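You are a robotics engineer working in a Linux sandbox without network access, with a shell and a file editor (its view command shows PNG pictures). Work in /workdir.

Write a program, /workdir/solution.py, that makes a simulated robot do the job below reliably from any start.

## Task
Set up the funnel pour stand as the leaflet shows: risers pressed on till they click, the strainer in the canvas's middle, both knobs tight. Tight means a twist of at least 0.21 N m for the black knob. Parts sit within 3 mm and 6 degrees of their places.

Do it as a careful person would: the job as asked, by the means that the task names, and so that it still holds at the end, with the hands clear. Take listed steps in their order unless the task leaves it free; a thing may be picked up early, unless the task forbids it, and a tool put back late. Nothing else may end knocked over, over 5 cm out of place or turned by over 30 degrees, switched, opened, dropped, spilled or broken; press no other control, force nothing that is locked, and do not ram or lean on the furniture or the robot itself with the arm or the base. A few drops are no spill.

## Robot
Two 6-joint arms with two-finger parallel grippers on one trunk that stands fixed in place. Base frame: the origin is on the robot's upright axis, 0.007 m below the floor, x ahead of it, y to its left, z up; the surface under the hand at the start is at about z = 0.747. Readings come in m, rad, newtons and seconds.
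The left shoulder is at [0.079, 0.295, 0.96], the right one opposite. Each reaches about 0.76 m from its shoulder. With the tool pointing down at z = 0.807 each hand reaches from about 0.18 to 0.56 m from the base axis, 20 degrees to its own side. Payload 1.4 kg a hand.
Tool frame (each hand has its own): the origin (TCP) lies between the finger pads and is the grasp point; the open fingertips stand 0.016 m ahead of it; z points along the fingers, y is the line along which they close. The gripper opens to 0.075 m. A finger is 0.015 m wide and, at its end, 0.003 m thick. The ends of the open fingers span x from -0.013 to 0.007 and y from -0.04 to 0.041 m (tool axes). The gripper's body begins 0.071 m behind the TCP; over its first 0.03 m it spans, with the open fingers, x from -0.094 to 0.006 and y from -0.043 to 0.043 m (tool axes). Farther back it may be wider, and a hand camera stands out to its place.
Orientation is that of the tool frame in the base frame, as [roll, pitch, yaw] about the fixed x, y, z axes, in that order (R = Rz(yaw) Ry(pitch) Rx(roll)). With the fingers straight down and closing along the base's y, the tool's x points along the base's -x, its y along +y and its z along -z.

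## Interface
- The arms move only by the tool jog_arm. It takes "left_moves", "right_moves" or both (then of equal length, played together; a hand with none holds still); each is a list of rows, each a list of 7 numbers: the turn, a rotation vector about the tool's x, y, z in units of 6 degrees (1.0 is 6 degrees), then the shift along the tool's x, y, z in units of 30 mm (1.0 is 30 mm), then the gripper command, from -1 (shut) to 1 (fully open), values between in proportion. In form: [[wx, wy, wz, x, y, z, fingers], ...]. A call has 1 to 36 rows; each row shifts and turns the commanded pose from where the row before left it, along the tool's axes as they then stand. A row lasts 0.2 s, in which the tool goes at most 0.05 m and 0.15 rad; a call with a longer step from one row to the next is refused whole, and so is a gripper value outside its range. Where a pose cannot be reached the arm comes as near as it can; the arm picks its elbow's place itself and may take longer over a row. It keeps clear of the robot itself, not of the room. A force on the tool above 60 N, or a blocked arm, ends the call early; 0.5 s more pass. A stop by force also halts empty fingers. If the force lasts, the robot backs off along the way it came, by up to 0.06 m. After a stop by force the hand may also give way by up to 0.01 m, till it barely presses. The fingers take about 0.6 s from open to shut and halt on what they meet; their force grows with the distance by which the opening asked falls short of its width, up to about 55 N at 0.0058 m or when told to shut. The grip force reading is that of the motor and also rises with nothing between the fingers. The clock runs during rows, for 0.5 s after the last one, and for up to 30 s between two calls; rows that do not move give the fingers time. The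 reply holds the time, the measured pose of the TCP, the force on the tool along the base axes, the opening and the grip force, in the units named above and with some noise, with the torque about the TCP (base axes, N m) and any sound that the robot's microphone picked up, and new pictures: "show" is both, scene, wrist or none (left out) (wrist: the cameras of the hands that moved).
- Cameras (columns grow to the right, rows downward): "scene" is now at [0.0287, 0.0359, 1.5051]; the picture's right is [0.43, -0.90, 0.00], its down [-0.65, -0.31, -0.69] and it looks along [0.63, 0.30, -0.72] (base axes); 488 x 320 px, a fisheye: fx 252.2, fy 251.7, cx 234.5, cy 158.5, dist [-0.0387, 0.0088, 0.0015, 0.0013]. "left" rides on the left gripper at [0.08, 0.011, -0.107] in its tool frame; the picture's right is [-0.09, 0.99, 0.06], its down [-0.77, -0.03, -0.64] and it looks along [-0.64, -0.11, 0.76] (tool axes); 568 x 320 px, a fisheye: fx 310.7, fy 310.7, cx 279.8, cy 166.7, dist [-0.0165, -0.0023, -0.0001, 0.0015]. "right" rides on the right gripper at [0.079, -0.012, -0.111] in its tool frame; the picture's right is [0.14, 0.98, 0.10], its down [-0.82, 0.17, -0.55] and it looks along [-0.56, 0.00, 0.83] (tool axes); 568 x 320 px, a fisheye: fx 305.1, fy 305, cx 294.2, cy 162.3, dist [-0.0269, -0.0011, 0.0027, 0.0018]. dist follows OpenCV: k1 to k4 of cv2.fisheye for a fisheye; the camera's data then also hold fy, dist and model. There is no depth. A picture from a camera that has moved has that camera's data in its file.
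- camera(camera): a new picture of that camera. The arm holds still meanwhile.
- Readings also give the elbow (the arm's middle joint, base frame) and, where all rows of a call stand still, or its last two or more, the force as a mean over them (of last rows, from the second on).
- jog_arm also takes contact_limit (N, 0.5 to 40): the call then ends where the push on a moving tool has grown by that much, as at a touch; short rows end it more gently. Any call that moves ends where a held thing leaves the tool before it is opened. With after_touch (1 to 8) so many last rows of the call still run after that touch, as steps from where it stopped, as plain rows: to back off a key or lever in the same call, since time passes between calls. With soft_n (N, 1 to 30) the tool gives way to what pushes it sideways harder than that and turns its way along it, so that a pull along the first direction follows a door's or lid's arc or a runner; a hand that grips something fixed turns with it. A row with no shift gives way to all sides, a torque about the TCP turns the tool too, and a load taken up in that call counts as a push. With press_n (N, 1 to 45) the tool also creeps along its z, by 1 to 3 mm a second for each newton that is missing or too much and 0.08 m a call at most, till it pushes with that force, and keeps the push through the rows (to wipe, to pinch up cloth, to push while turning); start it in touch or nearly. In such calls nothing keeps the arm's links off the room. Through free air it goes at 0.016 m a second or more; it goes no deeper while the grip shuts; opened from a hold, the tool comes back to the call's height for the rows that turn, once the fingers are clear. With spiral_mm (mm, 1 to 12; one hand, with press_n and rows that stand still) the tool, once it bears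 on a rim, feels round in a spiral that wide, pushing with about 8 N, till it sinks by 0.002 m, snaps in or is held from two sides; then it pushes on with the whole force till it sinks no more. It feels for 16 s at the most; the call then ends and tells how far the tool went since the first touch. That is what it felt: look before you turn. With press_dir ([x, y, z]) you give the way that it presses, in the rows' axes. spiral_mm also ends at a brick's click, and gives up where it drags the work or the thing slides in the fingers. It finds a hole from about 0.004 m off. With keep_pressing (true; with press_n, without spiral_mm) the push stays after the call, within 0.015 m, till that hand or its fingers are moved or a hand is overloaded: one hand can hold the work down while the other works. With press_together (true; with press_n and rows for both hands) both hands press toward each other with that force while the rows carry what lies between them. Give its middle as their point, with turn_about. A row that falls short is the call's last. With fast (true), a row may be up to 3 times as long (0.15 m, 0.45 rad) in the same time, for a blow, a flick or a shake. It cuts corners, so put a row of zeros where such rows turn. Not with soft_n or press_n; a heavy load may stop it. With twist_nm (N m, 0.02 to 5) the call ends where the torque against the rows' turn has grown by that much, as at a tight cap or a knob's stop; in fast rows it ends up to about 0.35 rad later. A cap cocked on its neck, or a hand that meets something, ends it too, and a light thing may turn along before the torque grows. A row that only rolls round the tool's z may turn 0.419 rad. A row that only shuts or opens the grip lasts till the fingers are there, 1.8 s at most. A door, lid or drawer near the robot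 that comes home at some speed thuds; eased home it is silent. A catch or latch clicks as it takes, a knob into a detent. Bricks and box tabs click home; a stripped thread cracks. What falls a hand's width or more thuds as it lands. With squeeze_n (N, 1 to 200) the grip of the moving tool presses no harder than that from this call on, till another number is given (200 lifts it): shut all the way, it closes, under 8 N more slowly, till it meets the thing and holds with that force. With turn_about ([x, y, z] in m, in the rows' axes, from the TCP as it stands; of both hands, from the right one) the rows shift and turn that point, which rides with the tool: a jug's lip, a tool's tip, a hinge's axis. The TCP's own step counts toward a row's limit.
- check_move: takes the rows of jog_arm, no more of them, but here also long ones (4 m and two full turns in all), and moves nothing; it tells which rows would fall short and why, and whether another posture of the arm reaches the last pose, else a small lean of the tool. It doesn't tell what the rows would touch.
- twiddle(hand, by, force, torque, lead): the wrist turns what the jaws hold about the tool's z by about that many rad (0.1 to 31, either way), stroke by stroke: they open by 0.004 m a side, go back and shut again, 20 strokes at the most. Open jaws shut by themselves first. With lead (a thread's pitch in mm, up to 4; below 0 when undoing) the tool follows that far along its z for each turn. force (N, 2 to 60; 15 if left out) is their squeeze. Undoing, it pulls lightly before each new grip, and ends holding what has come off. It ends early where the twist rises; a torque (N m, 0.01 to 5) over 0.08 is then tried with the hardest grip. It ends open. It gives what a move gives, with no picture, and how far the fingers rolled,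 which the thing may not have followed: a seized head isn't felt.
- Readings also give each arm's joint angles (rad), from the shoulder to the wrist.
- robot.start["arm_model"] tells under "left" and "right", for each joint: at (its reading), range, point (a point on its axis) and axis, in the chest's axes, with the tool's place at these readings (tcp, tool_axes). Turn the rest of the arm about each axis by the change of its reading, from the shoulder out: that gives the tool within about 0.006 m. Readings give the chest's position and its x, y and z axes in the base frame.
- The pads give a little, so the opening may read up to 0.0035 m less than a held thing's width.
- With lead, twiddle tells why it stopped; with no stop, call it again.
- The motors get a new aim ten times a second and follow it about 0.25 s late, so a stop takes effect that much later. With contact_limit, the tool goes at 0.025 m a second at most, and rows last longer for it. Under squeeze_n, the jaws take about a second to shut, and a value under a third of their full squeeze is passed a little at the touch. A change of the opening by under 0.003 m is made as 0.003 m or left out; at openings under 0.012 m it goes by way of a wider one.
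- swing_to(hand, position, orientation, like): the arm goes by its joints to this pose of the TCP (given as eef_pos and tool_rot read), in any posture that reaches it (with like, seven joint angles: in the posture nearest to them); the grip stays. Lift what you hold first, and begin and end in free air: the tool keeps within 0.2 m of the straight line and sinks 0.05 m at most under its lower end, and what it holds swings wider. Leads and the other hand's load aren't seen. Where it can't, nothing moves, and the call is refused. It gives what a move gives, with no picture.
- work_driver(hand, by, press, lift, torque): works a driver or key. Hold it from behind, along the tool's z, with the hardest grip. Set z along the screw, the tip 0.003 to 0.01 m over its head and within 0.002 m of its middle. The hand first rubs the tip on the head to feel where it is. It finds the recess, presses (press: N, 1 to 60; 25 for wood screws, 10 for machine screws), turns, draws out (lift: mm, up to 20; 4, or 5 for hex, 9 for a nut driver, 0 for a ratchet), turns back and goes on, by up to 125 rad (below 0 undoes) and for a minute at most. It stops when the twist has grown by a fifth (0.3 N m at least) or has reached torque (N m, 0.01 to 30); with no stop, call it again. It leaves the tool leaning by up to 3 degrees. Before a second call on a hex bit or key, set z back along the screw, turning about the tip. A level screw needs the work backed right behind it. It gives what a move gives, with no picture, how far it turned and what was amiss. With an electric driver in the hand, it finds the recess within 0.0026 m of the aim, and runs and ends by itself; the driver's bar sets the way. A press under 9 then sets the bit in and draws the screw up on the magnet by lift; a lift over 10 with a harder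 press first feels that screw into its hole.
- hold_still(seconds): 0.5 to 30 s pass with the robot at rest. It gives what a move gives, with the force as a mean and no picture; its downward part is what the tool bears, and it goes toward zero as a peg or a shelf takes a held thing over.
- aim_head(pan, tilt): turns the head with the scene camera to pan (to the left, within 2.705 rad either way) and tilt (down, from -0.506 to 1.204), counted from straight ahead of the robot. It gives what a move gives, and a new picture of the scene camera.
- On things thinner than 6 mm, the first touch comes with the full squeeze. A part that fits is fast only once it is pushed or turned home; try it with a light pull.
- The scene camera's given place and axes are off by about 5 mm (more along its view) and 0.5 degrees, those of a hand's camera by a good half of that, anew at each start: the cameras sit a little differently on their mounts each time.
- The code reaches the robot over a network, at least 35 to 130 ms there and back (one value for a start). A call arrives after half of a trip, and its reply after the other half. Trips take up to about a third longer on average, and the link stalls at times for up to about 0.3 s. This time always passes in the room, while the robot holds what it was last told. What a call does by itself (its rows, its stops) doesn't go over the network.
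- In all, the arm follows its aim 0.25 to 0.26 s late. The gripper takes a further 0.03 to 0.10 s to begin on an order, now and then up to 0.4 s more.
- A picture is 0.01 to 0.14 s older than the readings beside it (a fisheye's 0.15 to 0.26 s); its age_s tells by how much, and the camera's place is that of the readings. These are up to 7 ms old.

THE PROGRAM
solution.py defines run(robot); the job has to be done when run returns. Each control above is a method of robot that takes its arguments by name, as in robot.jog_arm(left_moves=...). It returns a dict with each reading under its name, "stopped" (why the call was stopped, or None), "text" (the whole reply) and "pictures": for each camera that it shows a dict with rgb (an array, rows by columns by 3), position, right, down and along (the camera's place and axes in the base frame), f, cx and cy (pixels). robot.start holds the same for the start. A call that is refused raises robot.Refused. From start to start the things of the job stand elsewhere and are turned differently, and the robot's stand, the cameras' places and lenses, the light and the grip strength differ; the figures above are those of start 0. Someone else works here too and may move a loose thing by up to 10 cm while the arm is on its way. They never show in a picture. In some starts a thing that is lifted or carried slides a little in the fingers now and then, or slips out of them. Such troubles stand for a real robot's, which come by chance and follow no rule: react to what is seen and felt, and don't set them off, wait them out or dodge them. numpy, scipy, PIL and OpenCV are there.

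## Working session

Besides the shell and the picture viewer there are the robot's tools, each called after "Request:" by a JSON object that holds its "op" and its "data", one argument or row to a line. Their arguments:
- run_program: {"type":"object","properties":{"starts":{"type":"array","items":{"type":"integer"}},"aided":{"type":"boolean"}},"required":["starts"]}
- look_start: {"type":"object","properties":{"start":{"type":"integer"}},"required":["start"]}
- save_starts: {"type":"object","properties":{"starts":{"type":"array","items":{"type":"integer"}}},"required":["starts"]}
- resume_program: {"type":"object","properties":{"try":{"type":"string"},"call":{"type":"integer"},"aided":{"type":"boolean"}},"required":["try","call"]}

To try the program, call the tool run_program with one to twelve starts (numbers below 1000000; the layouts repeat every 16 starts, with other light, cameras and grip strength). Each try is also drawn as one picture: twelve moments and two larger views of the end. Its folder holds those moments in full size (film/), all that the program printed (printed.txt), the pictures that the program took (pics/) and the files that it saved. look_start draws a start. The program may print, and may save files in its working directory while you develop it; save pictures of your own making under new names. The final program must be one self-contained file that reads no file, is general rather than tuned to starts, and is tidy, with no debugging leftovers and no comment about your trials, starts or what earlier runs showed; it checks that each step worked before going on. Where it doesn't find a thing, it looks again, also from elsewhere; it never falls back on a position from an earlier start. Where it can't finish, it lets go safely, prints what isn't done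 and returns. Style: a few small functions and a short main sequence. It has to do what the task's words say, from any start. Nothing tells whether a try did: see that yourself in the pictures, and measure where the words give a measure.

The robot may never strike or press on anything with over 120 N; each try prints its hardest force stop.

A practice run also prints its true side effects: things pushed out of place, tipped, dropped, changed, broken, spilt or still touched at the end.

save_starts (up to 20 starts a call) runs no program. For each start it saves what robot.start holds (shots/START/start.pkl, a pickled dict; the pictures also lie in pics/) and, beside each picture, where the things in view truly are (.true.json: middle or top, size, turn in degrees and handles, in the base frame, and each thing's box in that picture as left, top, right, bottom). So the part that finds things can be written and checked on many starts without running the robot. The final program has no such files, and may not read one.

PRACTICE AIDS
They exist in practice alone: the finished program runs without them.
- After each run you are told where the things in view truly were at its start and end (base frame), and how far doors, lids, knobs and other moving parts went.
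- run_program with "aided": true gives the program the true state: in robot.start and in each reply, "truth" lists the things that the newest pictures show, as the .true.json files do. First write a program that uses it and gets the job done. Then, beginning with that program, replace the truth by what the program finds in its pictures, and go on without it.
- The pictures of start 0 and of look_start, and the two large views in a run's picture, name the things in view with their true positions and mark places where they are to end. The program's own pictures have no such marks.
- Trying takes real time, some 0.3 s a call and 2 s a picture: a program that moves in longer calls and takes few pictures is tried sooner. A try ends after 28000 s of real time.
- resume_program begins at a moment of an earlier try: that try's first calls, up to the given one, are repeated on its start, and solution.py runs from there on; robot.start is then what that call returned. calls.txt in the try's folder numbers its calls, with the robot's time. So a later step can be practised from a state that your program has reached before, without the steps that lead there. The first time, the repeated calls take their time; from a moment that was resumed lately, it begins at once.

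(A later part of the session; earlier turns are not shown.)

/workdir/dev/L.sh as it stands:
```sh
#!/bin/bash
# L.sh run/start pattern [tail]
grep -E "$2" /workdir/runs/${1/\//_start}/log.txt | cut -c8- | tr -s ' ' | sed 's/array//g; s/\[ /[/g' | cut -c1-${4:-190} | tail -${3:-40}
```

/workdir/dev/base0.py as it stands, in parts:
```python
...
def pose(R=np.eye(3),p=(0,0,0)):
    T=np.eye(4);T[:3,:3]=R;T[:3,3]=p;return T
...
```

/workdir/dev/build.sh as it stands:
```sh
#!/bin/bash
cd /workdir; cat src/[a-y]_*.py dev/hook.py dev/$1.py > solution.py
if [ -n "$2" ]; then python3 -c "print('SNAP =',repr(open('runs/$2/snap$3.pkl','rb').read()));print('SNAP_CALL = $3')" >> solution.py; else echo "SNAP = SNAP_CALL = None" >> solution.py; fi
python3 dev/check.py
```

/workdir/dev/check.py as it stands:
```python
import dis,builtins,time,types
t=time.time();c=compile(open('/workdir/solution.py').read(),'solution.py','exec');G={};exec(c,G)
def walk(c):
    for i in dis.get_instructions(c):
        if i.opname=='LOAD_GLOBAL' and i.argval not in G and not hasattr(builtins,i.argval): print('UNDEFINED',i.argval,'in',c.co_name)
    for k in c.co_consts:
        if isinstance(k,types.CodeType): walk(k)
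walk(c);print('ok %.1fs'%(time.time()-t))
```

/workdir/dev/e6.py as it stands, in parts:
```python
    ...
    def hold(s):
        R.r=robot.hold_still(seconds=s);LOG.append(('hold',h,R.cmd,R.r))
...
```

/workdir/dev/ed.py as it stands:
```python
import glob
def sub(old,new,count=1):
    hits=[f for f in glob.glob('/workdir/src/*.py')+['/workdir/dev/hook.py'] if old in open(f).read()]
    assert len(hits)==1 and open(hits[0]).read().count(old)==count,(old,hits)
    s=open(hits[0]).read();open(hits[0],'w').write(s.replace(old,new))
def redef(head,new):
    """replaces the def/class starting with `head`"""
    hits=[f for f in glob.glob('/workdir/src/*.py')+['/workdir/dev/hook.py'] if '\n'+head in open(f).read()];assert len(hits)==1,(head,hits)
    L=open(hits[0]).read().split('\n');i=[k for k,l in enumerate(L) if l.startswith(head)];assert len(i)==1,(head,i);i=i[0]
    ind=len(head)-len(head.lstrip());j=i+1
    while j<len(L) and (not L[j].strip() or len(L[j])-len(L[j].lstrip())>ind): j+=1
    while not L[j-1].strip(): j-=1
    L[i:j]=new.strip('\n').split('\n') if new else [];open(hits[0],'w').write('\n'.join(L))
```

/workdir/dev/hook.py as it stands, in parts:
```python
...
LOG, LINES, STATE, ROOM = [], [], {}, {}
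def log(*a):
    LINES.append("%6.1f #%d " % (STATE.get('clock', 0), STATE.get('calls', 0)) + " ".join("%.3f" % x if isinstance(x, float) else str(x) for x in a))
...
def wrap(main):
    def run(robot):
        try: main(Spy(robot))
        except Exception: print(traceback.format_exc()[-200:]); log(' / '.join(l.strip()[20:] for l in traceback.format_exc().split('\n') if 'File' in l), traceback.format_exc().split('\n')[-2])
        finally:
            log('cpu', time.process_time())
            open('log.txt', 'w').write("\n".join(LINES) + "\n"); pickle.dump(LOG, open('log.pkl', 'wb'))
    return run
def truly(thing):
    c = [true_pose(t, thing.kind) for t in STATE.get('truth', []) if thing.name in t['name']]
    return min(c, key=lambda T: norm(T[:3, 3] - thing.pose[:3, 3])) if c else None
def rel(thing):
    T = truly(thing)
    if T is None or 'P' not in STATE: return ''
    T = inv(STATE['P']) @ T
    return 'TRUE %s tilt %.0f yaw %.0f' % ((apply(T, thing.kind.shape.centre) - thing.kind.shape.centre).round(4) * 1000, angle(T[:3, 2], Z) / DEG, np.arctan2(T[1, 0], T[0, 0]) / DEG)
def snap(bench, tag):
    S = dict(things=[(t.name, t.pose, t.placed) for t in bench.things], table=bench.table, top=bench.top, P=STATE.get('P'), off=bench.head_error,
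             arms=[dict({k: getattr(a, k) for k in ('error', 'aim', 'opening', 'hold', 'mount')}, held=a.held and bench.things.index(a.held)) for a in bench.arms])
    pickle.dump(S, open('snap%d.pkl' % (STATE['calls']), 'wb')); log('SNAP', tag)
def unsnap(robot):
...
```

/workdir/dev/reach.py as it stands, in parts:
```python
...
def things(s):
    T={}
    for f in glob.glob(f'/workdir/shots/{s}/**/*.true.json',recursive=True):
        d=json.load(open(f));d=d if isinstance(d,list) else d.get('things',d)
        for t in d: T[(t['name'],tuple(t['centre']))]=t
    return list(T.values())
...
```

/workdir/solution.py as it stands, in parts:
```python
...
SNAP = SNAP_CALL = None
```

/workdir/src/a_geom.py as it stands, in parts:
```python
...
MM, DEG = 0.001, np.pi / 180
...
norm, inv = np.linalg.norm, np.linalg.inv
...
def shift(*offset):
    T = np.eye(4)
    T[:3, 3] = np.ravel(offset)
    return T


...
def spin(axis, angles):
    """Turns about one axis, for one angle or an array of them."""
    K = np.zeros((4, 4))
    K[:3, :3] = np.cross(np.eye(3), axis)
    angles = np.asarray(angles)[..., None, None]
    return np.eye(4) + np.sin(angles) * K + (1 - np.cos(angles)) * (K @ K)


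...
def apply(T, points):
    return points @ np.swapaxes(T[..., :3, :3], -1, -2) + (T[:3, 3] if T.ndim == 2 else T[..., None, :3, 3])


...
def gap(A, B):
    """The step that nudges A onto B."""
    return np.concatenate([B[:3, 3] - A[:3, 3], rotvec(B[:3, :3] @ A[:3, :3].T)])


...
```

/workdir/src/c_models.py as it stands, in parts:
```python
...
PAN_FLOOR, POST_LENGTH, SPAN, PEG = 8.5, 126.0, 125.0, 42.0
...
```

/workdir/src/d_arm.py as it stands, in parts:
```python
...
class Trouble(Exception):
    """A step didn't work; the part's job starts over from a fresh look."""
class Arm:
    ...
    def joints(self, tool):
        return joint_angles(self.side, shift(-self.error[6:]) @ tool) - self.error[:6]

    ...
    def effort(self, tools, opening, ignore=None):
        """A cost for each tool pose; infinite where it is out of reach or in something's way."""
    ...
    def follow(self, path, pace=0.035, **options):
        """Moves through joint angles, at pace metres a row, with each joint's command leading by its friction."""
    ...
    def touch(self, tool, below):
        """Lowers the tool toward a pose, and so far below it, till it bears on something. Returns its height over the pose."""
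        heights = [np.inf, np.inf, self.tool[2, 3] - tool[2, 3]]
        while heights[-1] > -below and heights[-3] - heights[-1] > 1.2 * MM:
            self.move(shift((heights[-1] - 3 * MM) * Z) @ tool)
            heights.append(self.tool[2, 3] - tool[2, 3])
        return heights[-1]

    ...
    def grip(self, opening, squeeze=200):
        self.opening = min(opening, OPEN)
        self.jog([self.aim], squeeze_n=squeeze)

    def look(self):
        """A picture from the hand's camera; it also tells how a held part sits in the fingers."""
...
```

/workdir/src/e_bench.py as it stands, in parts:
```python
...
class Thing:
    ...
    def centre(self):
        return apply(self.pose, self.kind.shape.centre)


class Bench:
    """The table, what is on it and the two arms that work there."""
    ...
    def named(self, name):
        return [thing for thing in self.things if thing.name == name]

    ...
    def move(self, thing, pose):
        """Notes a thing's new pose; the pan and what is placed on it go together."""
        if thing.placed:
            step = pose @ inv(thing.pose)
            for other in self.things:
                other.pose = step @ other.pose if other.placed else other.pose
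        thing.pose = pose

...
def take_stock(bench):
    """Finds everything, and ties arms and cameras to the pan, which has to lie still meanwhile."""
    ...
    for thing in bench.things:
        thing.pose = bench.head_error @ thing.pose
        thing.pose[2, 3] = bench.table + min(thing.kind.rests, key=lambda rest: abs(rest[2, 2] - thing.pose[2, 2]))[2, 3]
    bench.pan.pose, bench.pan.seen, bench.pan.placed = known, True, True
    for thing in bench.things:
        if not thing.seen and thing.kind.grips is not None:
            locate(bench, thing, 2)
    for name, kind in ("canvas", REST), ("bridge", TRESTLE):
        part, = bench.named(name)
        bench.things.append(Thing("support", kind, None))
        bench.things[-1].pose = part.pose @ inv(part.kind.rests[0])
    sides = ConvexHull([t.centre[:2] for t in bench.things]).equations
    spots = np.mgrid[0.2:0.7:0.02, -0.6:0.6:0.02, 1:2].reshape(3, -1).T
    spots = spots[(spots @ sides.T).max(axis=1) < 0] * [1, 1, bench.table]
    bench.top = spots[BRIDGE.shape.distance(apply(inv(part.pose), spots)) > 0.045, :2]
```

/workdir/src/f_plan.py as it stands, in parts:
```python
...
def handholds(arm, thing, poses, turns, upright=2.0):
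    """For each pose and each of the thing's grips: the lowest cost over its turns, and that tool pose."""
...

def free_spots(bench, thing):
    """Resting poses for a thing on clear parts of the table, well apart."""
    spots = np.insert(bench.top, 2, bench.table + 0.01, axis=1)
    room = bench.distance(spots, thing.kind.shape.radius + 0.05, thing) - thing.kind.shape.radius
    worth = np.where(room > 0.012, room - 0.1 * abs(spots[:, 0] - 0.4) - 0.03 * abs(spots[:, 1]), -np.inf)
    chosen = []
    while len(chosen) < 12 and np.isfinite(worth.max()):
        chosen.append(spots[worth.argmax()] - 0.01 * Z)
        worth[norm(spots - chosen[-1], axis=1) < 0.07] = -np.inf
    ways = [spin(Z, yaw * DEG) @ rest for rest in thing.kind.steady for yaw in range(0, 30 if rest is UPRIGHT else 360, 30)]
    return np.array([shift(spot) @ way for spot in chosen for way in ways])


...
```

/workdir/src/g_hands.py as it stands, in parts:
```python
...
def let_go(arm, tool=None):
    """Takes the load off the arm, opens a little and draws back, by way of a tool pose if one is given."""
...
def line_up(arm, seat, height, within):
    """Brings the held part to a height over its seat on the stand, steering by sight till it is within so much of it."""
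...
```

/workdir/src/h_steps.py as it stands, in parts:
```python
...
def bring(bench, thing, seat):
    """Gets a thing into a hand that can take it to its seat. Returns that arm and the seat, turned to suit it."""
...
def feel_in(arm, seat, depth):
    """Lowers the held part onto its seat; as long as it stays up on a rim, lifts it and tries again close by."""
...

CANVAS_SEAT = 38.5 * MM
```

```bash
cd /workdir && cat > /tmp/e.py <<'EOF'
exec(open('/workdir/dev/ed.py').read())
sub("sides = ConvexHull([t.centre[:2] for t in bench.things]).equations","sides = ConvexHull([t.centre[:2] for t in bench.things if t.pose is not None]).equations")
sub('''        part, = bench.named(name)
        bench.things.append''','''        part, = bench.named(name)
        if part.pose is None:
            raise Trouble("the %s isn't to be found" % name)
        bench.things.append''')
sub('''def free_spots(bench, thing):''','''def awkwardness(bench, thing):
    if thing.pose is None:
        return np.inf
    return min(handholds(arm, thing, thing.pose[None], thing.kind.spins)[0].min() for arm in bench.arms)


def free_spots(bench, thing):''')
sub('''

CANVAS_SEAT = 38.5 * MM''','''

def lay_bridge(arm, seat):
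    """The end that the camera sees goes on first; the other end is swung about it till it drops on its stud."""
    end = SPAN * MM * X * -np.sign(arm.hold[0, 0])

    def swung(rise, swing):
        return seat @ shift(end) @ spin(Z, swing / 0.25) @ spin(Y, rise / (2 * end[0])) @ shift(-end)

    line_up(arm, swung(0.014, 0), 0.02, 1.0 * MM)
    feel_in(arm, swung(0.014, 0), 0.01)
    for rise, swing in (0.01, 0), (0.006, 0), (0.004, 0.004), (0.004, -0.004), (0.002, 0.007), (0.002, -0.007), (0, 0):
        arm.move(arm.bench.pan.pose @ swung(rise, swing) @ inv(arm.hold))
        log("swing", rise, swing, gap(arm.bench.pan.pose @ seat, arm.tool @ arm.hold) * 1000, rel(arm.held))
    let_go(arm)


def swing_range(arm, knob, grip):
    """How far, in steps of 7.5 degrees either way, the hand can go round the knob from a grip on it."""
    steps = np.arange(1, 25) * 7.5 * DEG
    fine = [arm.effort(knob @ spin(Z, way * steps) @ grip, 0.046, arm.held) < 3 for way in (-1, 1)]
    return [way * np.cumprod(row).sum() * 7.5 * DEG for way, row in zip((-1, 1), fine)]


def screw_knob(arm, seat):
    knob, pan = arm.held, arm.bench.pan
    low, high = swing_range(arm, pan.pose @ seat, inv(arm.hold))
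    stroke = np.clip((high - low + 0.01) // (np.pi / 4), 1, 3) * np.pi / 4
    seat = seat @ spin(Z, (high + low + stroke) / 2)
    log("range", low / DEG, high / DEG, stroke / DEG)
    line_up(arm, seat, 0.010, 0.8 * MM)
    height = arm.touch(pan.pose @ seat @ inv(arm.hold), 0)
    log("on stud", height * 1000, rel(knob))
    snap(arm.bench, "knob on stud")
    for k in range(24):
        start = shift((height - 2 * MM) * Z) @ pan.pose @ seat
        way = arm.joints(start @ spin(Z, -np.linspace(0, stroke, 13)) @ inv(arm.hold))
        try:
            arm.follow(way[1:], twist_nm=0.2)
        except Trouble as why:
            log("stop", why, rel(knob), arm.reply[arm.name + "_moment"])
            break
        height = gap(pan.pose @ seat, arm.tool @ arm.hold)[2]
        log("stroke", k, gap(start @ spin(Z, -stroke), arm.tool @ arm.hold) * 1000, height * 1000, rel(knob), arm.reply[arm.name + "_moment"], arm.width, STATE['P'][:2, 3] * 1000)
        arm.grip(0.046, 8)
        arm.follow(way[-2::-1])
        arm.grip(0, 8)
    let_go(arm)


def hang_funnel(arm, seat):
    line_up(arm, seat, 0.03, 1.5 * MM)
    arm.move(shift(0.012 * Z) @ arm.bench.pan.pose @ seat @ inv(arm.hold))
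    feel_in(arm, seat, 0.005)
    let_go(arm)


CANVAS_SEAT = 38.5 * MM''')
sub("def truly(thing):",'''PANS = [(.50,.19),(.45,-.01),(.59,.04),(.42,.065),(.54,-.02),(.45,.05),(.50,.25),(.56,-.06),(.54,-.10),(.56,.03),(.56,.045),(.40,.11),(.555,-.07),(.45,.03),(.46,.03),(.47,.08)]
YAWS = [-89,-84,88,-91,83,-83,-73,-79,-88,-74,-77,-87,-90,90,76,-97]
def layout(P):
    return int(np.argmin(norm(np.array(PANS) - P[:2, 3], axis=1) * 300 + abs(np.array(YAWS) - np.arctan2(P[1, 0], P[0, 0]) / DEG)))
def truly(thing):''')
EOF
python3 /tmp/e.py; cat > dev/e15.py <<'EOF'
def main(robot):
    if SNAP: bench = unsnap(robot)
    else: bench = Bench(robot); take_stock(bench); snap(bench, 'calibrated')
    log('stock', [(t.name[:4], round(norm(apply(truly(t), t.kind.shape.centre) - t.centre) * 1000)) for t in bench.things if t.pose is not None and truly(t) is not None])
    far = lambda seats: sorted(seats, key=lambda s: -(bench.pan.pose @ s)[0, 3])
    steps = [('riser', s, press_riser) for s in far([shift(x * .042, y * .042, .0085) for x in (1, -1) for y in (1, -1)])]
    steps += [('canvas', shift(0, 0, .0385), lay_canvas), ('strainer', shift(0, 0, .0555), stand_strainer)]
    late = [('post', shift(x, 0, .0085), stand_post) for x in (.125, -.125)] + [('bridge', shift(0, 0, .1345), lay_bridge)]
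    late += [('knob', shift(x, 0, .1445), screw_knob) for x in (.125, -.125)]
    late += [(c + ' funnel', shift(x, 0, .119), hang_funnel) for c, x in (('purple', -.056), ('white', 0), ('teal', .056))]
    log('layout', layout(bench.pan.pose))
    if layout(bench.pan.pose) in (0, 13, 1, 4): steps = late
    for name, seat, fasten in steps[sum(t.placed for t in bench.things) - 1:]:
        th = min([t for t in bench.named(name) if not t.placed], key=lambda t: awkwardness(bench, t))
        arm, s = bring(bench, th, seat); snap(bench, 'holding ' + name)
        fasten(arm, s); th.placed = True; th.pose = bench.pan.pose @ seat
        arm.look(); log('END', name, rel(th)); snap(bench, name)
run = wrap(main)
EOF
dev/build.sh e15
```

```text
ok 1.0s
```

Request:
{"op": "run_program", "data": {
  "starts": [0,1,4,13,15,14,6],
  "aided": true
}}

```text
start 0: the program ran to its end; ended at 241 s after 75 calls; force stops 0; side effects: none; picture: runs/023_start0/film.png
truly, at the start (base frame, m): drip pan middle [0.502, 0.194, 0.764], turned -89.0 degrees; primed canvas middle [0.49, 0.463, 0.792], turned 92.0 degrees; pink strainer middle [0.385, -0.297, 0.759], turned 6.0 degrees; square post middle [0.297, 0.467, 0.757], turned 98.0 degrees; square post middle [0.368, 0.439, 0.757], turned 109.0 degrees; oak bridge middle [0.304, 0.207, 0.766], turned 100.0 degrees; purple funnel middle [0.641, -0.045, 0.78], turned 94.0 degrees; white funnel middle [0.32, -0.197, 0.78], turned -167.0 degrees; teal funnel middle [0.494, -0.073, 0.761], turned 157.0 degrees; yellow riser middle [0.426, -0.023, 0.762], turned 141.0 degrees; yellow riser middle [0.395, -0.203, 0.762], turned 76.0 degrees; yellow riser middle [0.287, -0.062, 0.762], turned -94.0 degrees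; yellow riser middle [0.487, -0.209, 0.762], turned -49.0 degrees; black knob middle [0.3, 0.02, 0.755], turned -145.0 degrees; black knob middle [0.346, -0.016, 0.755], turned 168.0 degrees; wooden trestle middle [0.304, 0.207, 0.754], turned -90.0 degrees
truly, at the end (base frame, m): drip pan middle [0.564, 0.231, 0.764], turned -89.0 degrees; primed canvas middle [0.49, 0.463, 0.792], turned 92.0 degrees; pink strainer middle [0.385, -0.297, 0.759], turned 6.0 degrees; square post middle [0.297, 0.467, 0.757], turned 98.0 degrees; square post middle [0.368, 0.439, 0.757], turned 109.0 degrees; oak bridge middle [0.304, 0.207, 0.766], turned 100.0 degrees; purple funnel middle [0.641, -0.045, 0.78], turned 94.0 degrees; white funnel middle [0.32, -0.197, 0.78], turned -167.0 degrees; teal funnel middle [0.494, -0.073, 0.761], turned 157.0 degrees; yellow riser middle [0.426, -0.023, 0.762], turned 141.0 degrees; yellow riser middle [0.395, -0.203, 0.762], turned 76.0 degrees; yellow riser middle [0.287, -0.062, 0.762], turned -94.0 degrees; yellow riser middle [0.487, -0.209, 0.762], turned -49.0 degrees; black knob middle [0.3, 0.02, 0.755], turned -145.0 degrees; black knob middle [0.346, -0.016, 0.755], turned 168.0 degrees; wooden trestle middle [0.304, 0.207, 0.754], turned -90.0 degrees
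^^^^^^^^^^^^^^^^^^^^^^^^^^^
  File "solution.py", line 991, in plan
    raise Trouble("no hand can bring the %s to its place" % thing.name)
<run_path>.Trouble: no hand can bring the post to its place

start 1: the program ran to its end; ended at 215 s after 79 calls; force stops 0; side effects: none; picture: runs/023_start1/film.png
truly, at the start (base frame, m): drip pan middle [0.449, -0.011, 0.755], turned -84.0 degrees; primed canvas middle [0.558, 0.295, 0.783], turned -59.0 degrees; pink strainer middle [0.336, -0.405, 0.75], turned -5.0 degrees; square post middle [0.231, 0.208, 0.748], turned 91.0 degrees; square post middle [0.433, 0.294, 0.748], turned 85.0 degrees; oak bridge middle [0.292, 0.024, 0.757], turned 94.0 degrees; purple funnel middle [0.457, -0.293, 0.771], turned 121.0 degrees; white funnel middle [0.362, -0.317, 0.771], turned -126.0 degrees; teal funnel middle [0.279, -0.271, 0.771], turned -99.0 degrees; yellow riser middle [0.674, -0.313, 0.753], turned 117.0 degrees; yellow riser middle [0.378, -0.241, 0.753], turned 19.0 degrees; yellow riser middle [0.615, -0.202, 0.753], turned 173.0 degrees; yellow riser middle [0.321, -0.166, 0.753], turned -106.0 degrees; black knob middle [0.279, -0.438, 0.746], turned -90.0 degrees; black knob middle [0.468, -0.424, 0.746], turned -11.0 degrees; wooden trestle middle [0.292, 0.024, 0.745], turned -86.0 degrees
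truly, at the end (base frame, m): drip pan middle [0.449, -0.011, 0.755], turned -84.0 degrees; primed canvas middle [0.558, 0.295, 0.783], turned -59.0 degrees; pink strainer middle [0.336, -0.405, 0.75], turned -5.0 degrees; square post middle [0.231, 0.208, 0.748], turned 91.0 degrees; square post middle [0.433, 0.294, 0.748], turned 85.0 degrees; oak bridge middle [0.292, 0.024, 0.757], turned 94.0 degrees; purple funnel middle [0.457, -0.293, 0.771], turned 121.0 degrees; white funnel middle [0.362, -0.317, 0.771], turned -126.0 degrees; teal funnel middle [0.279, -0.271, 0.771], turned -99.0 degrees; yellow riser middle [0.674, -0.313, 0.753], turned 117.0 degrees; yellow riser middle [0.378, -0.241, 0.753], turned 19.0 degrees; yellow riser middle [0.615, -0.202, 0.753], turned 173.0 degrees; yellow riser middle [0.321, -0.166, 0.753], turned -106.0 degrees; black knob middle [0.279, -0.438, 0.746], turned -90.0 degrees; black knob middle [0.468, -0.424, 0.746], turned -11.0 degrees; wooden trestle middle [0.292, 0.024, 0.745], turned -86.0 degrees
truly, parts that move: white box lid flap turns from 90 (shut) to 0 (open) degrees: 0 at the start, 0 to 0 on the way, 0 at the end
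^^^^^^^^^^^^^^^^^^^^^^^^^^^
  File "solution.py", line 991, in plan
    raise Trouble("no hand can bring the %s to its place" % thing.name)
<run_path>.Trouble: no hand can bring the post to its place

start 4: the program ran to its end; ended at 195 s after 63 calls; force stops 1, the hardest at 60 N; side effects: rig post0 is still touched; picture: runs/023_start4/film.png
truly, at the start (base frame, m): drip pan middle [0.543, -0.017, 0.75], turned 83.0 degrees; primed canvas middle [0.704, 0.252, 0.778], turned -161.0 degrees; pink strainer middle [0.307, -0.466, 0.746], turned -124.0 degrees; square post middle [0.363, 0.271, 0.743], turned 63.0 degrees; square post middle [0.486, 0.334, 0.743], turned 70.0 degrees; oak bridge middle [0.376, -0.089, 0.752], turned -78.0 degrees; purple funnel middle [0.624, -0.238, 0.766], turned -16.0 degrees; white funnel middle [0.467, -0.29, 0.766], turned 77.0 degrees; teal funnel middle [0.694, -0.446, 0.766], turned -32.0 degrees; yellow riser middle [0.34, -0.362, 0.748], turned -14.0 degrees; yellow riser middle [0.375, -0.471, 0.748], turned 127.0 degrees; yellow riser middle [0.649, -0.344, 0.748], turned -115.0 degrees; yellow riser middle [0.363, -0.271, 0.748], turned -116.0 degrees; black knob middle [0.457, -0.21, 0.741], turned 65.0 degrees; black knob middle [0.42, -0.352, 0.741], turned 145.0 degrees; wooden trestle middle [0.373, -0.072, 0.74], turned -85.0 degrees
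truly, at the end (base frame, m): drip pan middle [0.543, -0.017, 0.75], turned 83.0 degrees; primed canvas middle [0.704, 0.252, 0.778], turned -161.0 degrees; pink strainer middle [0.307, -0.466, 0.746], turned -124.0 degrees; square post middle [0.363, 0.271, 0.743], turned 170.0 degrees; square post middle [0.486, 0.334, 0.743], turned 70.0 degrees; oak bridge middle [0.376, -0.089, 0.752], turned -78.0 degrees; purple funnel middle [0.624, -0.238, 0.766], turned -16.0 degrees; white funnel middle [0.467, -0.29, 0.766], turned 77.0 degrees; teal funnel middle [0.694, -0.446, 0.766], turned -32.0 degrees; yellow riser middle [0.34, -0.362, 0.748], turned -14.0 degrees; yellow riser middle [0.375, -0.471, 0.748], turned 127.0 degrees; yellow riser middle [0.649, -0.344, 0.748], turned -115.0 degrees; yellow riser middle [0.363, -0.271, 0.748], turned -116.0 degrees; black knob middle [0.457, -0.21, 0.741], turned 65.0 degrees; black knob middle [0.42, -0.352, 0.741], turned 145.0 degrees; wooden trestle middle [0.373, -0.072, 0.74], turned -85.0 degrees
 raise Trouble(why)
<run_path>.Trouble: stopped in row 1 (left hand): the force on the tool passed its limit at 60 N (the readings are from after the stop); the commanded pose is now the measured one

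start 13: the program ran to its end; ended at 235 s after 105 calls; force stops 0; side effects: none; picture: runs/023_start13/film.png
truly, at the start (base frame, m): drip pan middle [0.454, 0.026, 0.753], turned 90.0 degrees; primed canvas middle [0.447, 0.299, 0.781], turned 157.0 degrees; pink strainer middle [0.417, -0.364, 0.748], turned -3.0 degrees; square post middle [0.235, 0.307, 0.746], turned 90.0 degrees; square post middle [0.324, 0.354, 0.746], turned 51.0 degrees; oak bridge middle [0.282, 0.082, 0.755], turned 82.0 degrees; purple funnel middle [0.234, -0.371, 0.769], turned -70.0 degrees; white funnel middle [0.282, -0.45, 0.769], turned -6.0 degrees; teal funnel middle [0.588, -0.267, 0.769], turned 159.0 degrees; yellow riser middle [0.381, -0.259, 0.751], turned 99.0 degrees; yellow riser middle [0.231, -0.295, 0.751], turned 11.0 degrees; yellow riser middle [0.605, -0.168, 0.751], turned -114.0 degrees; yellow riser middle [0.249, -0.199, 0.751], turned 29.0 degrees; black knob middle [0.287, -0.364, 0.744], turned -8.0 degrees; black knob middle [0.296, -0.178, 0.744], turned 123.0 degrees; wooden rest middle [0.456, 0.304, 0.761], turned -106.0 degrees
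truly, at the end (base frame, m): drip pan middle [0.454, 0.026, 0.753], turned 90.0 degrees; primed canvas middle [0.447, 0.299, 0.781], turned 157.0 degrees; pink strainer middle [0.417, -0.364, 0.748], turned -3.0 degrees; square post middle [0.235, 0.307, 0.746], turned 90.0 degrees; square post middle [0.454, 0.151, 0.815], turned -91.0 degrees; oak bridge middle [0.282, 0.082, 0.755], turned 82.0 degrees; purple funnel middle [0.234, -0.371, 0.769], turned -70.0 degrees; white funnel middle [0.282, -0.45, 0.769], turned -6.0 degrees; teal funnel middle [0.588, -0.267, 0.769], turned 159.0 degrees; yellow riser middle [0.381, -0.259, 0.751], turned 99.0 degrees; yellow riser middle [0.231, -0.295, 0.751], turned 11.0 degrees; yellow riser middle [0.605, -0.168, 0.751], turned -114.0 degrees; yellow riser middle [0.249, -0.199, 0.751], turned 29.0 degrees; black knob middle [0.287, -0.364, 0.744], turned -8.0 degrees; black knob middle [0.296, -0.178, 0.744], turned 123.0 degrees; wooden trestle middle [0.296, 0.075, 0.743], turned -90.0 degrees
truly, parts that move: white box lid flap turns from 90 (shut) to 0 (open) degrees: 0 at the start, 0 to 0 on the way, 0 at the end
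^^^^^^^^^^^^^^^^^^^^^^^^^^^
  File "solution.py", line 991, in plan
    raise Trouble("no hand can bring the %s to its place" % thing.name)
<run_path>.Trouble: no hand can bring the post to its place

start 15: the program ran to its end; ended at 457 s after 213 calls; force stops 0; side effects: rig riser0 is still touched; picture: runs/023_start15/film.png
truly, at the start (base frame, m): drip pan middle [0.47, 0.082, 0.76], turned -97.0 degrees; primed canvas middle [0.441, 0.348, 0.788], turned -98.0 degrees; pink strainer middle [0.633, -0.049, 0.756], turned -64.0 degrees; square post middle [0.259, 0.31, 0.753], turned 86.0 degrees; square post middle [0.305, 0.296, 0.753], turned 95.0 degrees; oak bridge middle [0.296, 0.061, 0.762], turned 83.0 degrees; purple funnel middle [0.607, -0.219, 0.776], turned -94.0 degrees; white funnel middle [0.498, -0.13, 0.776], turned -71.0 degrees; teal funnel middle [0.555, -0.403, 0.776], turned -118.0 degrees; yellow riser middle [0.433, -0.154, 0.758], turned -157.0 degrees; yellow riser middle [0.27, -0.382, 0.758], turned -130.0 degrees; yellow riser middle [0.645, -0.334, 0.758], turned 93.0 degrees; yellow riser middle [0.442, -0.335, 0.758], turned -156.0 degrees; black knob middle [0.355, -0.256, 0.751], turned -59.0 degrees; black knob middle [0.36, -0.327, 0.751], turned -3.0 degrees; wooden trestle middle [0.282, 0.061, 0.75], turned -90.0 degrees
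truly, at the end (base frame, m): drip pan middle [0.471, 0.082, 0.76], turned -98.0 degrees; primed canvas middle [0.441, 0.348, 0.788], turned -98.0 degrees; pink strainer middle [0.633, -0.049, 0.756], turned -64.0 degrees; square post middle [0.259, 0.31, 0.753], turned 86.0 degrees; square post middle [0.305, 0.296, 0.753], turned 95.0 degrees; oak bridge middle [0.296, 0.061, 0.762], turned 83.0 degrees; purple funnel middle [0.607, -0.219, 0.776], turned -94.0 degrees; white funnel middle [0.498, -0.129, 0.776], turned -71.0 degrees; teal funnel middle [0.555, -0.403, 0.776], turned -118.0 degrees; yellow riser middle [0.506, 0.036, 0.79], turned -55.0 degrees; yellow riser middle [0.518, 0.118, 0.771], turned -67.0 degrees; yellow riser middle [0.645, -0.334, 0.758], turned 93.0 degrees; yellow riser middle [0.442, -0.335, 0.758], turned -156.0 degrees; black knob middle [0.356, -0.255, 0.751], turned -58.0 degrees; black knob middle [0.36, -0.327, 0.751], turned -3.0 degrees; wooden trestle middle [0.282, 0.061, 0.75], turned -90.0 degrees
truly, parts that move: white box lid flap turns from 90 (shut) to 0 (open) degrees: 0 at the start, 0 to 0 on the way, 0 at the end
^^^^^^^^^^^^^^^^^^^^^^^^^^^
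  File "solution.py", line 1072, in line_up
    raise Trouble("the %s doesn't get over its place" % arm.held.name)
<run_path>.Trouble: the riser doesn't get over its place

start 14: the program ran to its end; ended at 827 s after 446 calls; force stops 0; side effects: none; picture: runs/023_start14/film.png
truly, at the start (base frame, m): drip pan middle [0.458, 0.031, 0.751], turned 76.0 degrees; primed canvas middle [0.51, 0.323, 0.779], turned 79.0 degrees; pink strainer middle [0.395, -0.275, 0.746], turned -174.0 degrees; square post middle [0.284, 0.239, 0.744], turned 70.0 degrees; square post middle [0.392, 0.333, 0.744], turned 83.0 degrees; oak bridge middle [0.281, -0.003, 0.753], turned 99.0 degrees; purple funnel middle [0.636, -0.226, 0.767], turned 1.0 degrees; white funnel middle [0.523, -0.379, 0.767], turned -164.0 degrees; teal funnel middle [0.383, -0.184, 0.767], turned -177.0 degrees; yellow riser middle [0.237, -0.297, 0.749], turned -103.0 degrees; yellow riser middle [0.267, -0.408, 0.749], turned -25.0 degrees; yellow riser middle [0.213, -0.203, 0.749], turned 113.0 degrees; yellow riser middle [0.348, -0.378, 0.749], turned -20.0 degrees; black knob middle [0.213, -0.345, 0.742], turned 131.0 degrees; black knob middle [0.585, -0.33, 0.742], turned -145.0 degrees; wooden trestle middle [0.274, -0.018, 0.741], turned -83.0 degrees
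truly, at the end (base frame, m): drip pan middle [0.458, 0.031, 0.751], turned 76.0 degrees; primed canvas middle [0.458, 0.018, 0.785], turned -16.0 degrees; pink strainer middle [0.457, 0.014, 0.806], turned -144.0 degrees; square post middle [0.284, 0.239, 0.744], turned 70.0 degrees; square post middle [0.392, 0.333, 0.744], turned 83.0 degrees; oak bridge middle [0.281, -0.003, 0.753], turned 99.0 degrees; purple funnel middle [0.636, -0.226, 0.767], turned 1.0 degrees; white funnel middle [0.523, -0.379, 0.767], turned -164.0 degrees; teal funnel middle [0.383, -0.184, 0.767], turned -177.0 degrees; yellow riser middle [0.489, -0.02, 0.763], turned 95.0 degrees; yellow riser middle [0.428, 0.082, 0.762], turned 75.0 degrees; yellow riser middle [0.408, 0.0, 0.763], turned 178.0 degrees; yellow riser middle [0.509, 0.061, 0.761], turned 59.0 degrees; black knob middle [0.213, -0.345, 0.742], turned 131.0 degrees; black knob middle [0.585, -0.33, 0.742], turned -145.0 degrees; wooden trestle middle [0.274, -0.018, 0.741], turned -83.0 degrees

start 6: the program ran to its end; ended at 822 s after 403 calls; force stops 0; side effects: none; picture: runs/023_start6/film.png
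truly, at the start (base frame, m): drip pan middle [0.497, 0.251, 0.755], turned -73.0 degrees; primed canvas middle [0.429, 0.474, 0.783], turned 162.0 degrees; pink strainer middle [0.337, 0.159, 0.751], turned 151.0 degrees; square post middle [0.255, 0.431, 0.748], turned 124.0 degrees; square post middle [0.327, 0.46, 0.748], turned 106.0 degrees; oak bridge middle [0.242, 0.217, 0.757], turned 96.0 degrees; purple funnel middle [0.432, -0.133, 0.771], turned 145.0 degrees; white funnel middle [0.303, -0.143, 0.771], turned 90.0 degrees; teal funnel middle [0.319, 0.26, 0.771], turned -114.0 degrees; yellow riser middle [0.499, -0.251, 0.753], turned -39.0 degrees; yellow riser middle [0.269, 0.014, 0.753], turned -21.0 degrees; yellow riser middle [0.345, -0.058, 0.753], turned 179.0 degrees; yellow riser middle [0.645, -0.116, 0.753], turned 125.0 degrees; black knob middle [0.346, -0.214, 0.746], turned 57.0 degrees; black knob middle [0.627, -0.218, 0.746], turned 22.0 degrees; wooden trestle middle [0.23, 0.219, 0.745], turned -82.0 degrees
truly, at the end (base frame, m): drip pan middle [0.497, 0.251, 0.755], turned -73.0 degrees; primed canvas middle [0.429, 0.474, 0.783], turned 162.0 degrees; pink strainer middle [0.337, 0.159, 0.751], turned 151.0 degrees; square post middle [0.255, 0.431, 0.748], turned 124.0 degrees; square post middle [0.327, 0.46, 0.748], turned 106.0 degrees; oak bridge middle [0.242, 0.217, 0.757], turned 96.0 degrees; purple funnel middle [0.432, -0.133, 0.771], turned 145.0 degrees; white funnel middle [0.303, -0.144, 0.772], turned 90.0 degrees; teal funnel middle [0.319, 0.26, 0.771], turned -114.0 degrees; yellow riser middle [0.55, 0.223, 0.766], turned 18.0 degrees; yellow riser middle [0.525, 0.304, 0.766], turned -142.0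 degrees; yellow riser middle [0.469, 0.199, 0.766], turned -14.0 degrees; yellow riser middle [0.445, 0.279, 0.766], turned -122.0 degrees; black knob middle [0.346, -0.214, 0.746], turned 57.0 degrees; black knob middle [0.627, -0.218, 0.746], turned 22.0 degrees; wooden trestle middle [0.23, 0.219, 0.745], turned -82.0 degrees
asp)
    ~~~~^^^^^^^^^^^^^^^^^^^^^^^^^
  File "solution.py", line 1012, in pick
    raise Trouble("the %s isn't where it was seen" % thing.name)
<run_path>.Trouble: the canvas isn't where it was seen
```

```bash
cd /workdir && dev/L.sh 023/14 "." 42 210 | grep -v review
```

```text
#386 line [0.77 4.97 12.17 23.53 0.72 5.51] TRUE [-4.4 1. 67.5] tilt 16 yaw -91
#389 hold 0.608 [0. -0.01 -0.1 -0.34 -1.87 0.19]
#389 anchor 0.561 [-0.25 -0.3 -0.29 -0.5 -3.08 -1.93]
#389 line [1.31 0.58 20.19 3.29 7.74 8.57] TRUE [-8.2 0. 75.5] tilt 16 yaw -91
#392 hold 0.608 [0. 0. -0.02 0.07 0.56 -0.04]
#392 anchor 0.551 [0.32 0.04 0.46 1.34 1.73 0.34]
#392 line [0.74 0.63 10.83 9.93 5.64 0.2 ] TRUE [-8.2 0. 66.5] tilt 16 yaw -92
#400 down TRUE [-10.9 -1.7 57.5] tilt 14 yaw -92
#405 END canvas TRUE [-12.9 -2.2 42.5] tilt 6 yaw -92
#405 SNAP canvas
#407 locate strainer 0.473 (([0.87, 0.15, 0.4 ]), ([0., 0., 1.]))
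#407 plan strainer take [0. 1.77] put [0.05 0. ] total 0.064 spot 0 arm 0 grip 9 0.017 [0.03 0.13 -0.99] [-0.04 0.14 -0.99] [0.46 0.03 0.82]
#409 refit strainer 0.685 [1.8 3.45 -0.17 -1.09 0.12 6.24]
#412 refit strainer 0.688 [-0.15 0.22 -0.03 -0.6 0.03 -2.25]
#415 at grasp [-1.28 -0.26 -3.57 -2.68 6.45 0.12]
#417 gripped 0.051 0.051
#417 SNAP holding strainer
#419 hold 0.674 [-1.14 -0.1 -1.58 0.86 -21.6 0.23]
#419 anchor 0.615 [-0.34 -7.92 2.5 70.33 -21.85 -36.63]
#419 line [-1.1 13.73 29.21 -86.95 16.25 44.12] TRUE [0.5 2.2 87.7] tilt 1 yaw 142
#422 hold 0.669 [-0.02 -0.02 -0.08 0.35 -2.43 -0.09]
#422 anchor 0.685 [0.9 0.27 0.68 15.63 -5.27 0.75]
#422 line [-1.54 0.05 14.8 -18.9 3.43 -1.21] TRUE [-14.1 -1.4 74.7] tilt 6 yaw 140
#425 hold 0.689 [0.15 -0.02 -0.56 0.19 -8.16 -0.24]
#425 anchor 0.693 [-0.45 -1.07 -0.19 0.73 2.59 2.45]
#425 line [-1.22 -1.14 1.3 -13.64 6.59 -9.3 ] TRUE [-16.3 -1. 59.8] tilt 5 yaw 139
#428 hold 0.692 [0.07 0. -0.07 0.66 0.86 0.11]
#428 anchor 0.708 [0.02 0.32 -0.21 0.26 -0.66 2.42]
#428 line [2.72 0.19 3.68 3.46 -7.47 1.18] TRUE [-14.3 -4.6 62.8] tilt 7 yaw 140
#431 hold 0.691 [-0.02 -0.04 -0.01 0.38 -0.61 0.19]
#431 anchor 0.685 [-0.26 0.67 -0.17 3.36 1.44 -0.24]
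#431 line [-2.88 -2.96 2.37 -7.9 9.9 -4.47] TRUE [-18.4 -0.5 60.8] tilt 6 yaw 140
#434 hold 0.690 [0.04 0.01 -0.01 0.44 1.32 -0.02]
#434 anchor 0.705 [0.15 -0.93 -0.02 -2.72 -0.51 -1.97]
#434 line [1.1 1.07 8.14 0.7 -2.72 0.64] TRUE [-13.6 -3.4 66.7] tilt 6 yaw 140
#437 hold 0.691 [0.01 -0. 0. -0.39 0.08 0.17]
#437 anchor 0.695 [0.36 0.56 0.42 0.24 -2.19 0.65]
#437 line [-2.44 -0.88 2.41 -3.31 3.4 2.17] TRUE [-16.5 0. 60.8] tilt 6 yaw 140
#446 END strainer TRUE [-16.7 -3.1 59.8] tilt 5 yaw 140
#446 SNAP strainer
#446 cpu 99.489
```

View /workdir/runs/023_start14/film.png

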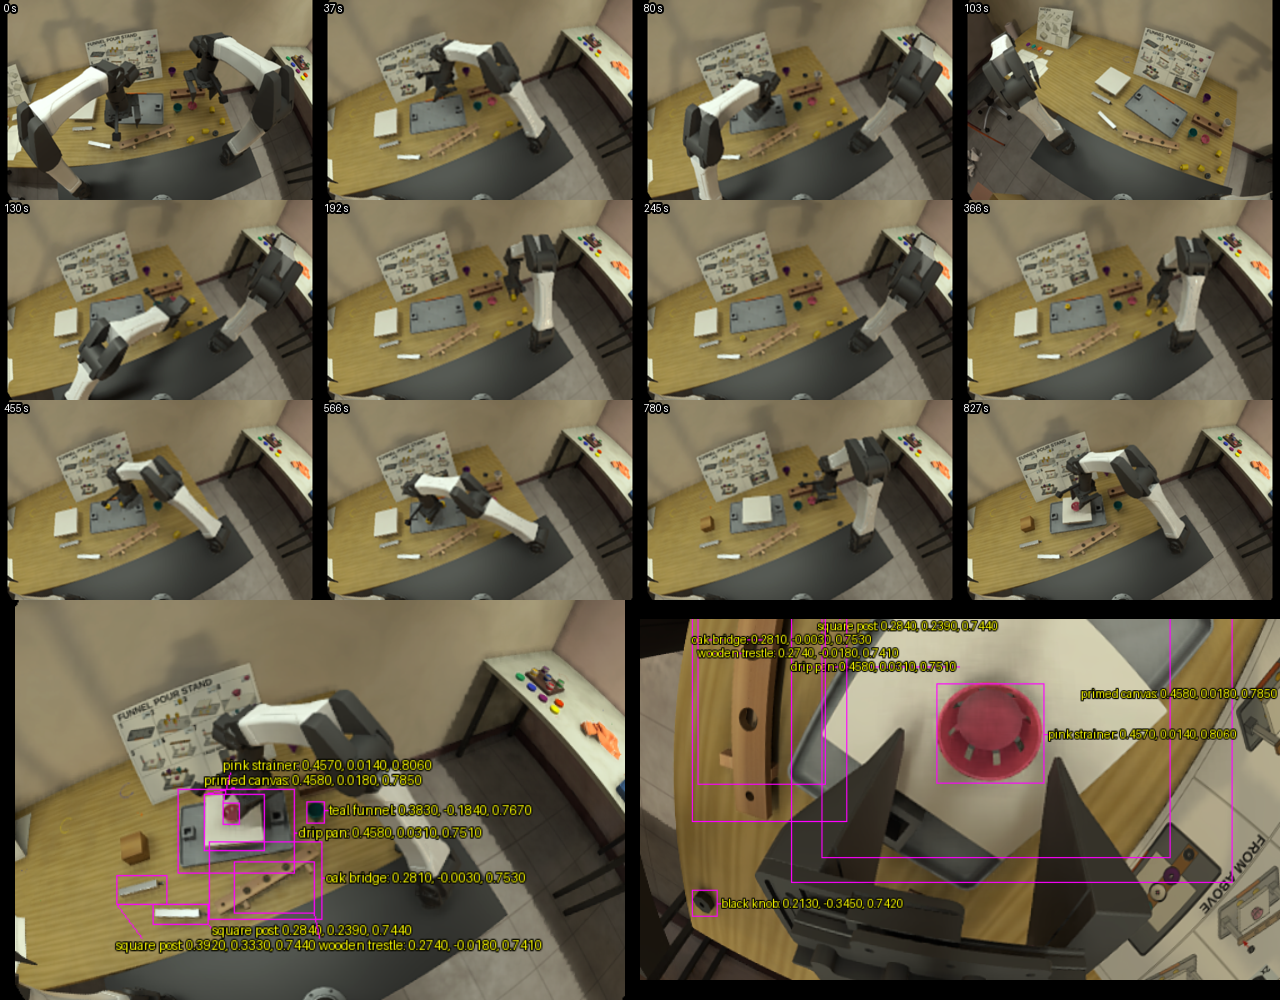

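```bash
cd /workdir && for s in 0 1 4; do echo "== $s"; dev/L.sh 023/$s "post|stock|calibr|pan|refit|>|TIGHT" 22 250 | grep -v "review"; done
```

```text
== 0
#4 survey drip pan 0.556 [0.49 0.2 0.76] [-0. -0.01 1. ]
#4 survey post 0.525 [0.29 0.48 0.75] [0.13 -0.99 -0. ]
#4 survey post 0.490 [0.35 0.47 0.75] [-0.32 0.95 -0. ]
#24 survey drip pan 0.540 [0.55 0.23 0.76] [-0. -0. 1.]
#24 survey post 0.522 [0.29 0.47 0.76] [0.15 -0.99 -0. ]
#24 survey post 0.496 [0.36 0.45 0.76] [0.33 -0.94 -0. ]
#48 calibrated [0.95 -0.14 -0.21 0.17 -0.19 0.49 0.69 -0.16 -0.97 -0.57 -0.27 -0.54 -0.03 -0.3 0.26 0.72 -0.13 0.03 1.48 -0.56 0.66 0.22] 0.560 [0.56 0.23 0.74]
#51 survey drip pan 0.544 [0.55 0.23 0.76] [-0. -0. 1.]
#69 locate post 0.641 (([-3.48, -3.18, -3.87]), ([0.14, -0.99, -0. ]))
#73 SNAP calibrated
#73 stock [('drip', 6), ('canv', 8), ('brid', 8), ('stra', 5), ('purp', 4), ('teal', 9), ('rise', 5), ('rise', 7), ('rise', 8), ('rise', 4), ('post', 10), ('post', 7), ('whit', 6), ('knob', 12), ('knob', 13)]
#75 locate post 0.629 (([-1.79, -0.39, -3.19]), ([0.33, -0.94, -0. ]))
#75 plan post take [inf inf] put [0.78 0.15] total inf spot 0 arm 0 grip 0 inf [0.21 -0.57 -0.79] [0.01 -0.79 0.61] [0.56 0.12 0.82]
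#75 line 1237, in run / line 1282, in main / line 1082, in bring / line 991, in plan <run_path>.Trouble: no hand can bring the post to its place
== 1
#4 survey drip pan 0.533 [0.45 -0. 0.76] [-0. -0. 1.]
#4 survey post 0.570 [0.23 0.22 0.75] [0.02 -1. -0. ]
#4 survey post 0.491 [0.21 -0.39 0.75] [0.01 -1. 0. ]
#27 calibrated [0.09 -0.53 -0.21 0.63 0.45 -0.13 0.35 -1.51 -0.34 -1.67 -1.64 0.23 0.26 -1.06 0.14 0.43 1.08 0.22 0.44 1.56 0.23 -0.08] 0.647 [0.45 -0.01 0.74]
#30 survey drip pan 0.532 [0.45 -0. 0.76] [-0. -0. 1.]
#52 locate post 0.256 (([5.93, -18.76, -5.9 ]), ([0.05, -1. , -0. ]))
#54 locate post 0.242 (([-37.61, 75.59, 1.53]), ([-0.01, 1. , 0. ]))
#56 hunt post [0.28 -0.43 0.76] 0.305 [0.21 -0.23 0.75]
#58 hunt post [0.28 -0.23 0.76] 0.338 [0.21 -0.21 0.75]
#60 hunt post [0.52 -0.43 0.76] 0.188 [0.62 -0.49 0.75]
#62 hunt post [0.52 -0.23 0.76] 0.214 [0.4 -0.17 0.75]
#64 hunt post [0.28 -0.01 0.76] 0.279 [0.16 -0.21 0.75]
#66 hunt post [0.52 -0.01 0.76] 0.145 [0.53 0.13 0.75]
#68 hunt post [0.28 0.27 0.76] 0.409 [0.18 0.16 0.75]
#70 hunt post [0.52 0.27 0.76] 0.485 [0.43 0.25 0.75]
#72 locate post 0.465 (([0.35, -0.64, 3.82]), ([0.08, 1. , 0.01]))
#76 SNAP calibrated
#76 stock [('drip', 6), ('canv', 10), ('brid', 5), ('funn', 8), ('stra', 7), ('purp', 8), ('teal', 2), ('rise', 5), ('rise', 8), ('rise', 10), ('rise', 2), ('post', 23), ('post', 25), ('whit', 9), ('knob', 9), ('knob', 9)]
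#79 locate post 0.507 (([0.49, -14.05, -9.21]), ([-0.08, -1. , -0. ]))
#79 plan post take [inf inf] put [0. 0.41] total inf spot 0 arm 0 grip 0 inf [-0.05 -0.61 -0.79] [0.1 -0.79 0.61] [0.46 -0.12 0.81]
#79 line 1237, in run / line 1282, in main / line 1082, in bring / line 991, in plan <run_path>.Trouble: no hand can bring the post to its place
== 4
#4 survey drip pan 0.550 [0.54 -0.01 0.76] [0. -0. 1.]
#4 survey post 0.515 [0.36 0.28 0.75] [-0.46 -0.89 0. ]
#4 survey post 0.485 [0.48 0.36 0.75] [0.33 0.94 -0. ]
#26 calibrated [0.59 -0.42 -0.71 -0.44 0.28 0.28 -0.24 0.26 -0.01 1.03 0.57 -0.44 0.04 0.32 0.3 0.39 -0.9 0.58 0.64 -1.09 0.81 0.58] 0.414 [0.54 -0.01 0.73]
#29 survey drip pan 0.554 [0.54 -0.01 0.75] [0. -0. 1.]
#46 locate post 0.572 (([2.1 , 4.27, 0.27]), ([-0.45, -0.89, -0.01]))
#50 SNAP calibrated
#50 stock [('drip', 3), ('canv', 7), ('brid', 4), ('stra', 2), ('purp', 6), ('teal', 6), ('rise', 3), ('rise', 2), ('rise', 3), ('rise', 4), ('post', 6), ('post', 162), ('whit', 6), ('knob', 11), ('knob', 2)]
#52 locate post 0.599 (([0.36, 0.96, -0.68]), ([-0.45, -0.89, -0.01]))
#52 plan post take [4.45 0.35] put [0.78 0.15] total 2.323 spot 0 arm 1 grip 41 0.582 [0.05 0.13 -0.99] [0.98 -0.13 -0.13] [0.55 0.11 0.84]
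#55 refit post 0.566 [-2.59 -5.25 -7.56 4.34 -1.6 -13.13]
#58 refit post 0.592 [-1.07 -1.42 -2.03 -0.07 0.59 -0.68]
#62 > jog_arm stops so far: 1, the hardest at 60 N | stopped in row 1 (left hand): the force on the tool passed its limit at 60 N (the readings are from after the stop); the commanded pose is now the measured one
#63 > swing_to stops so far: 1, the hardest at 60 N
#63 line 1237, in run / line 1282, in main / line 1083, in bring / line 1017, in pick / line 674, in grip / line 603, in jog <run_path>.Trouble: stopped in row 1 (left hand): the force on the tool passed its limit at 60 N (the readings are from after
```

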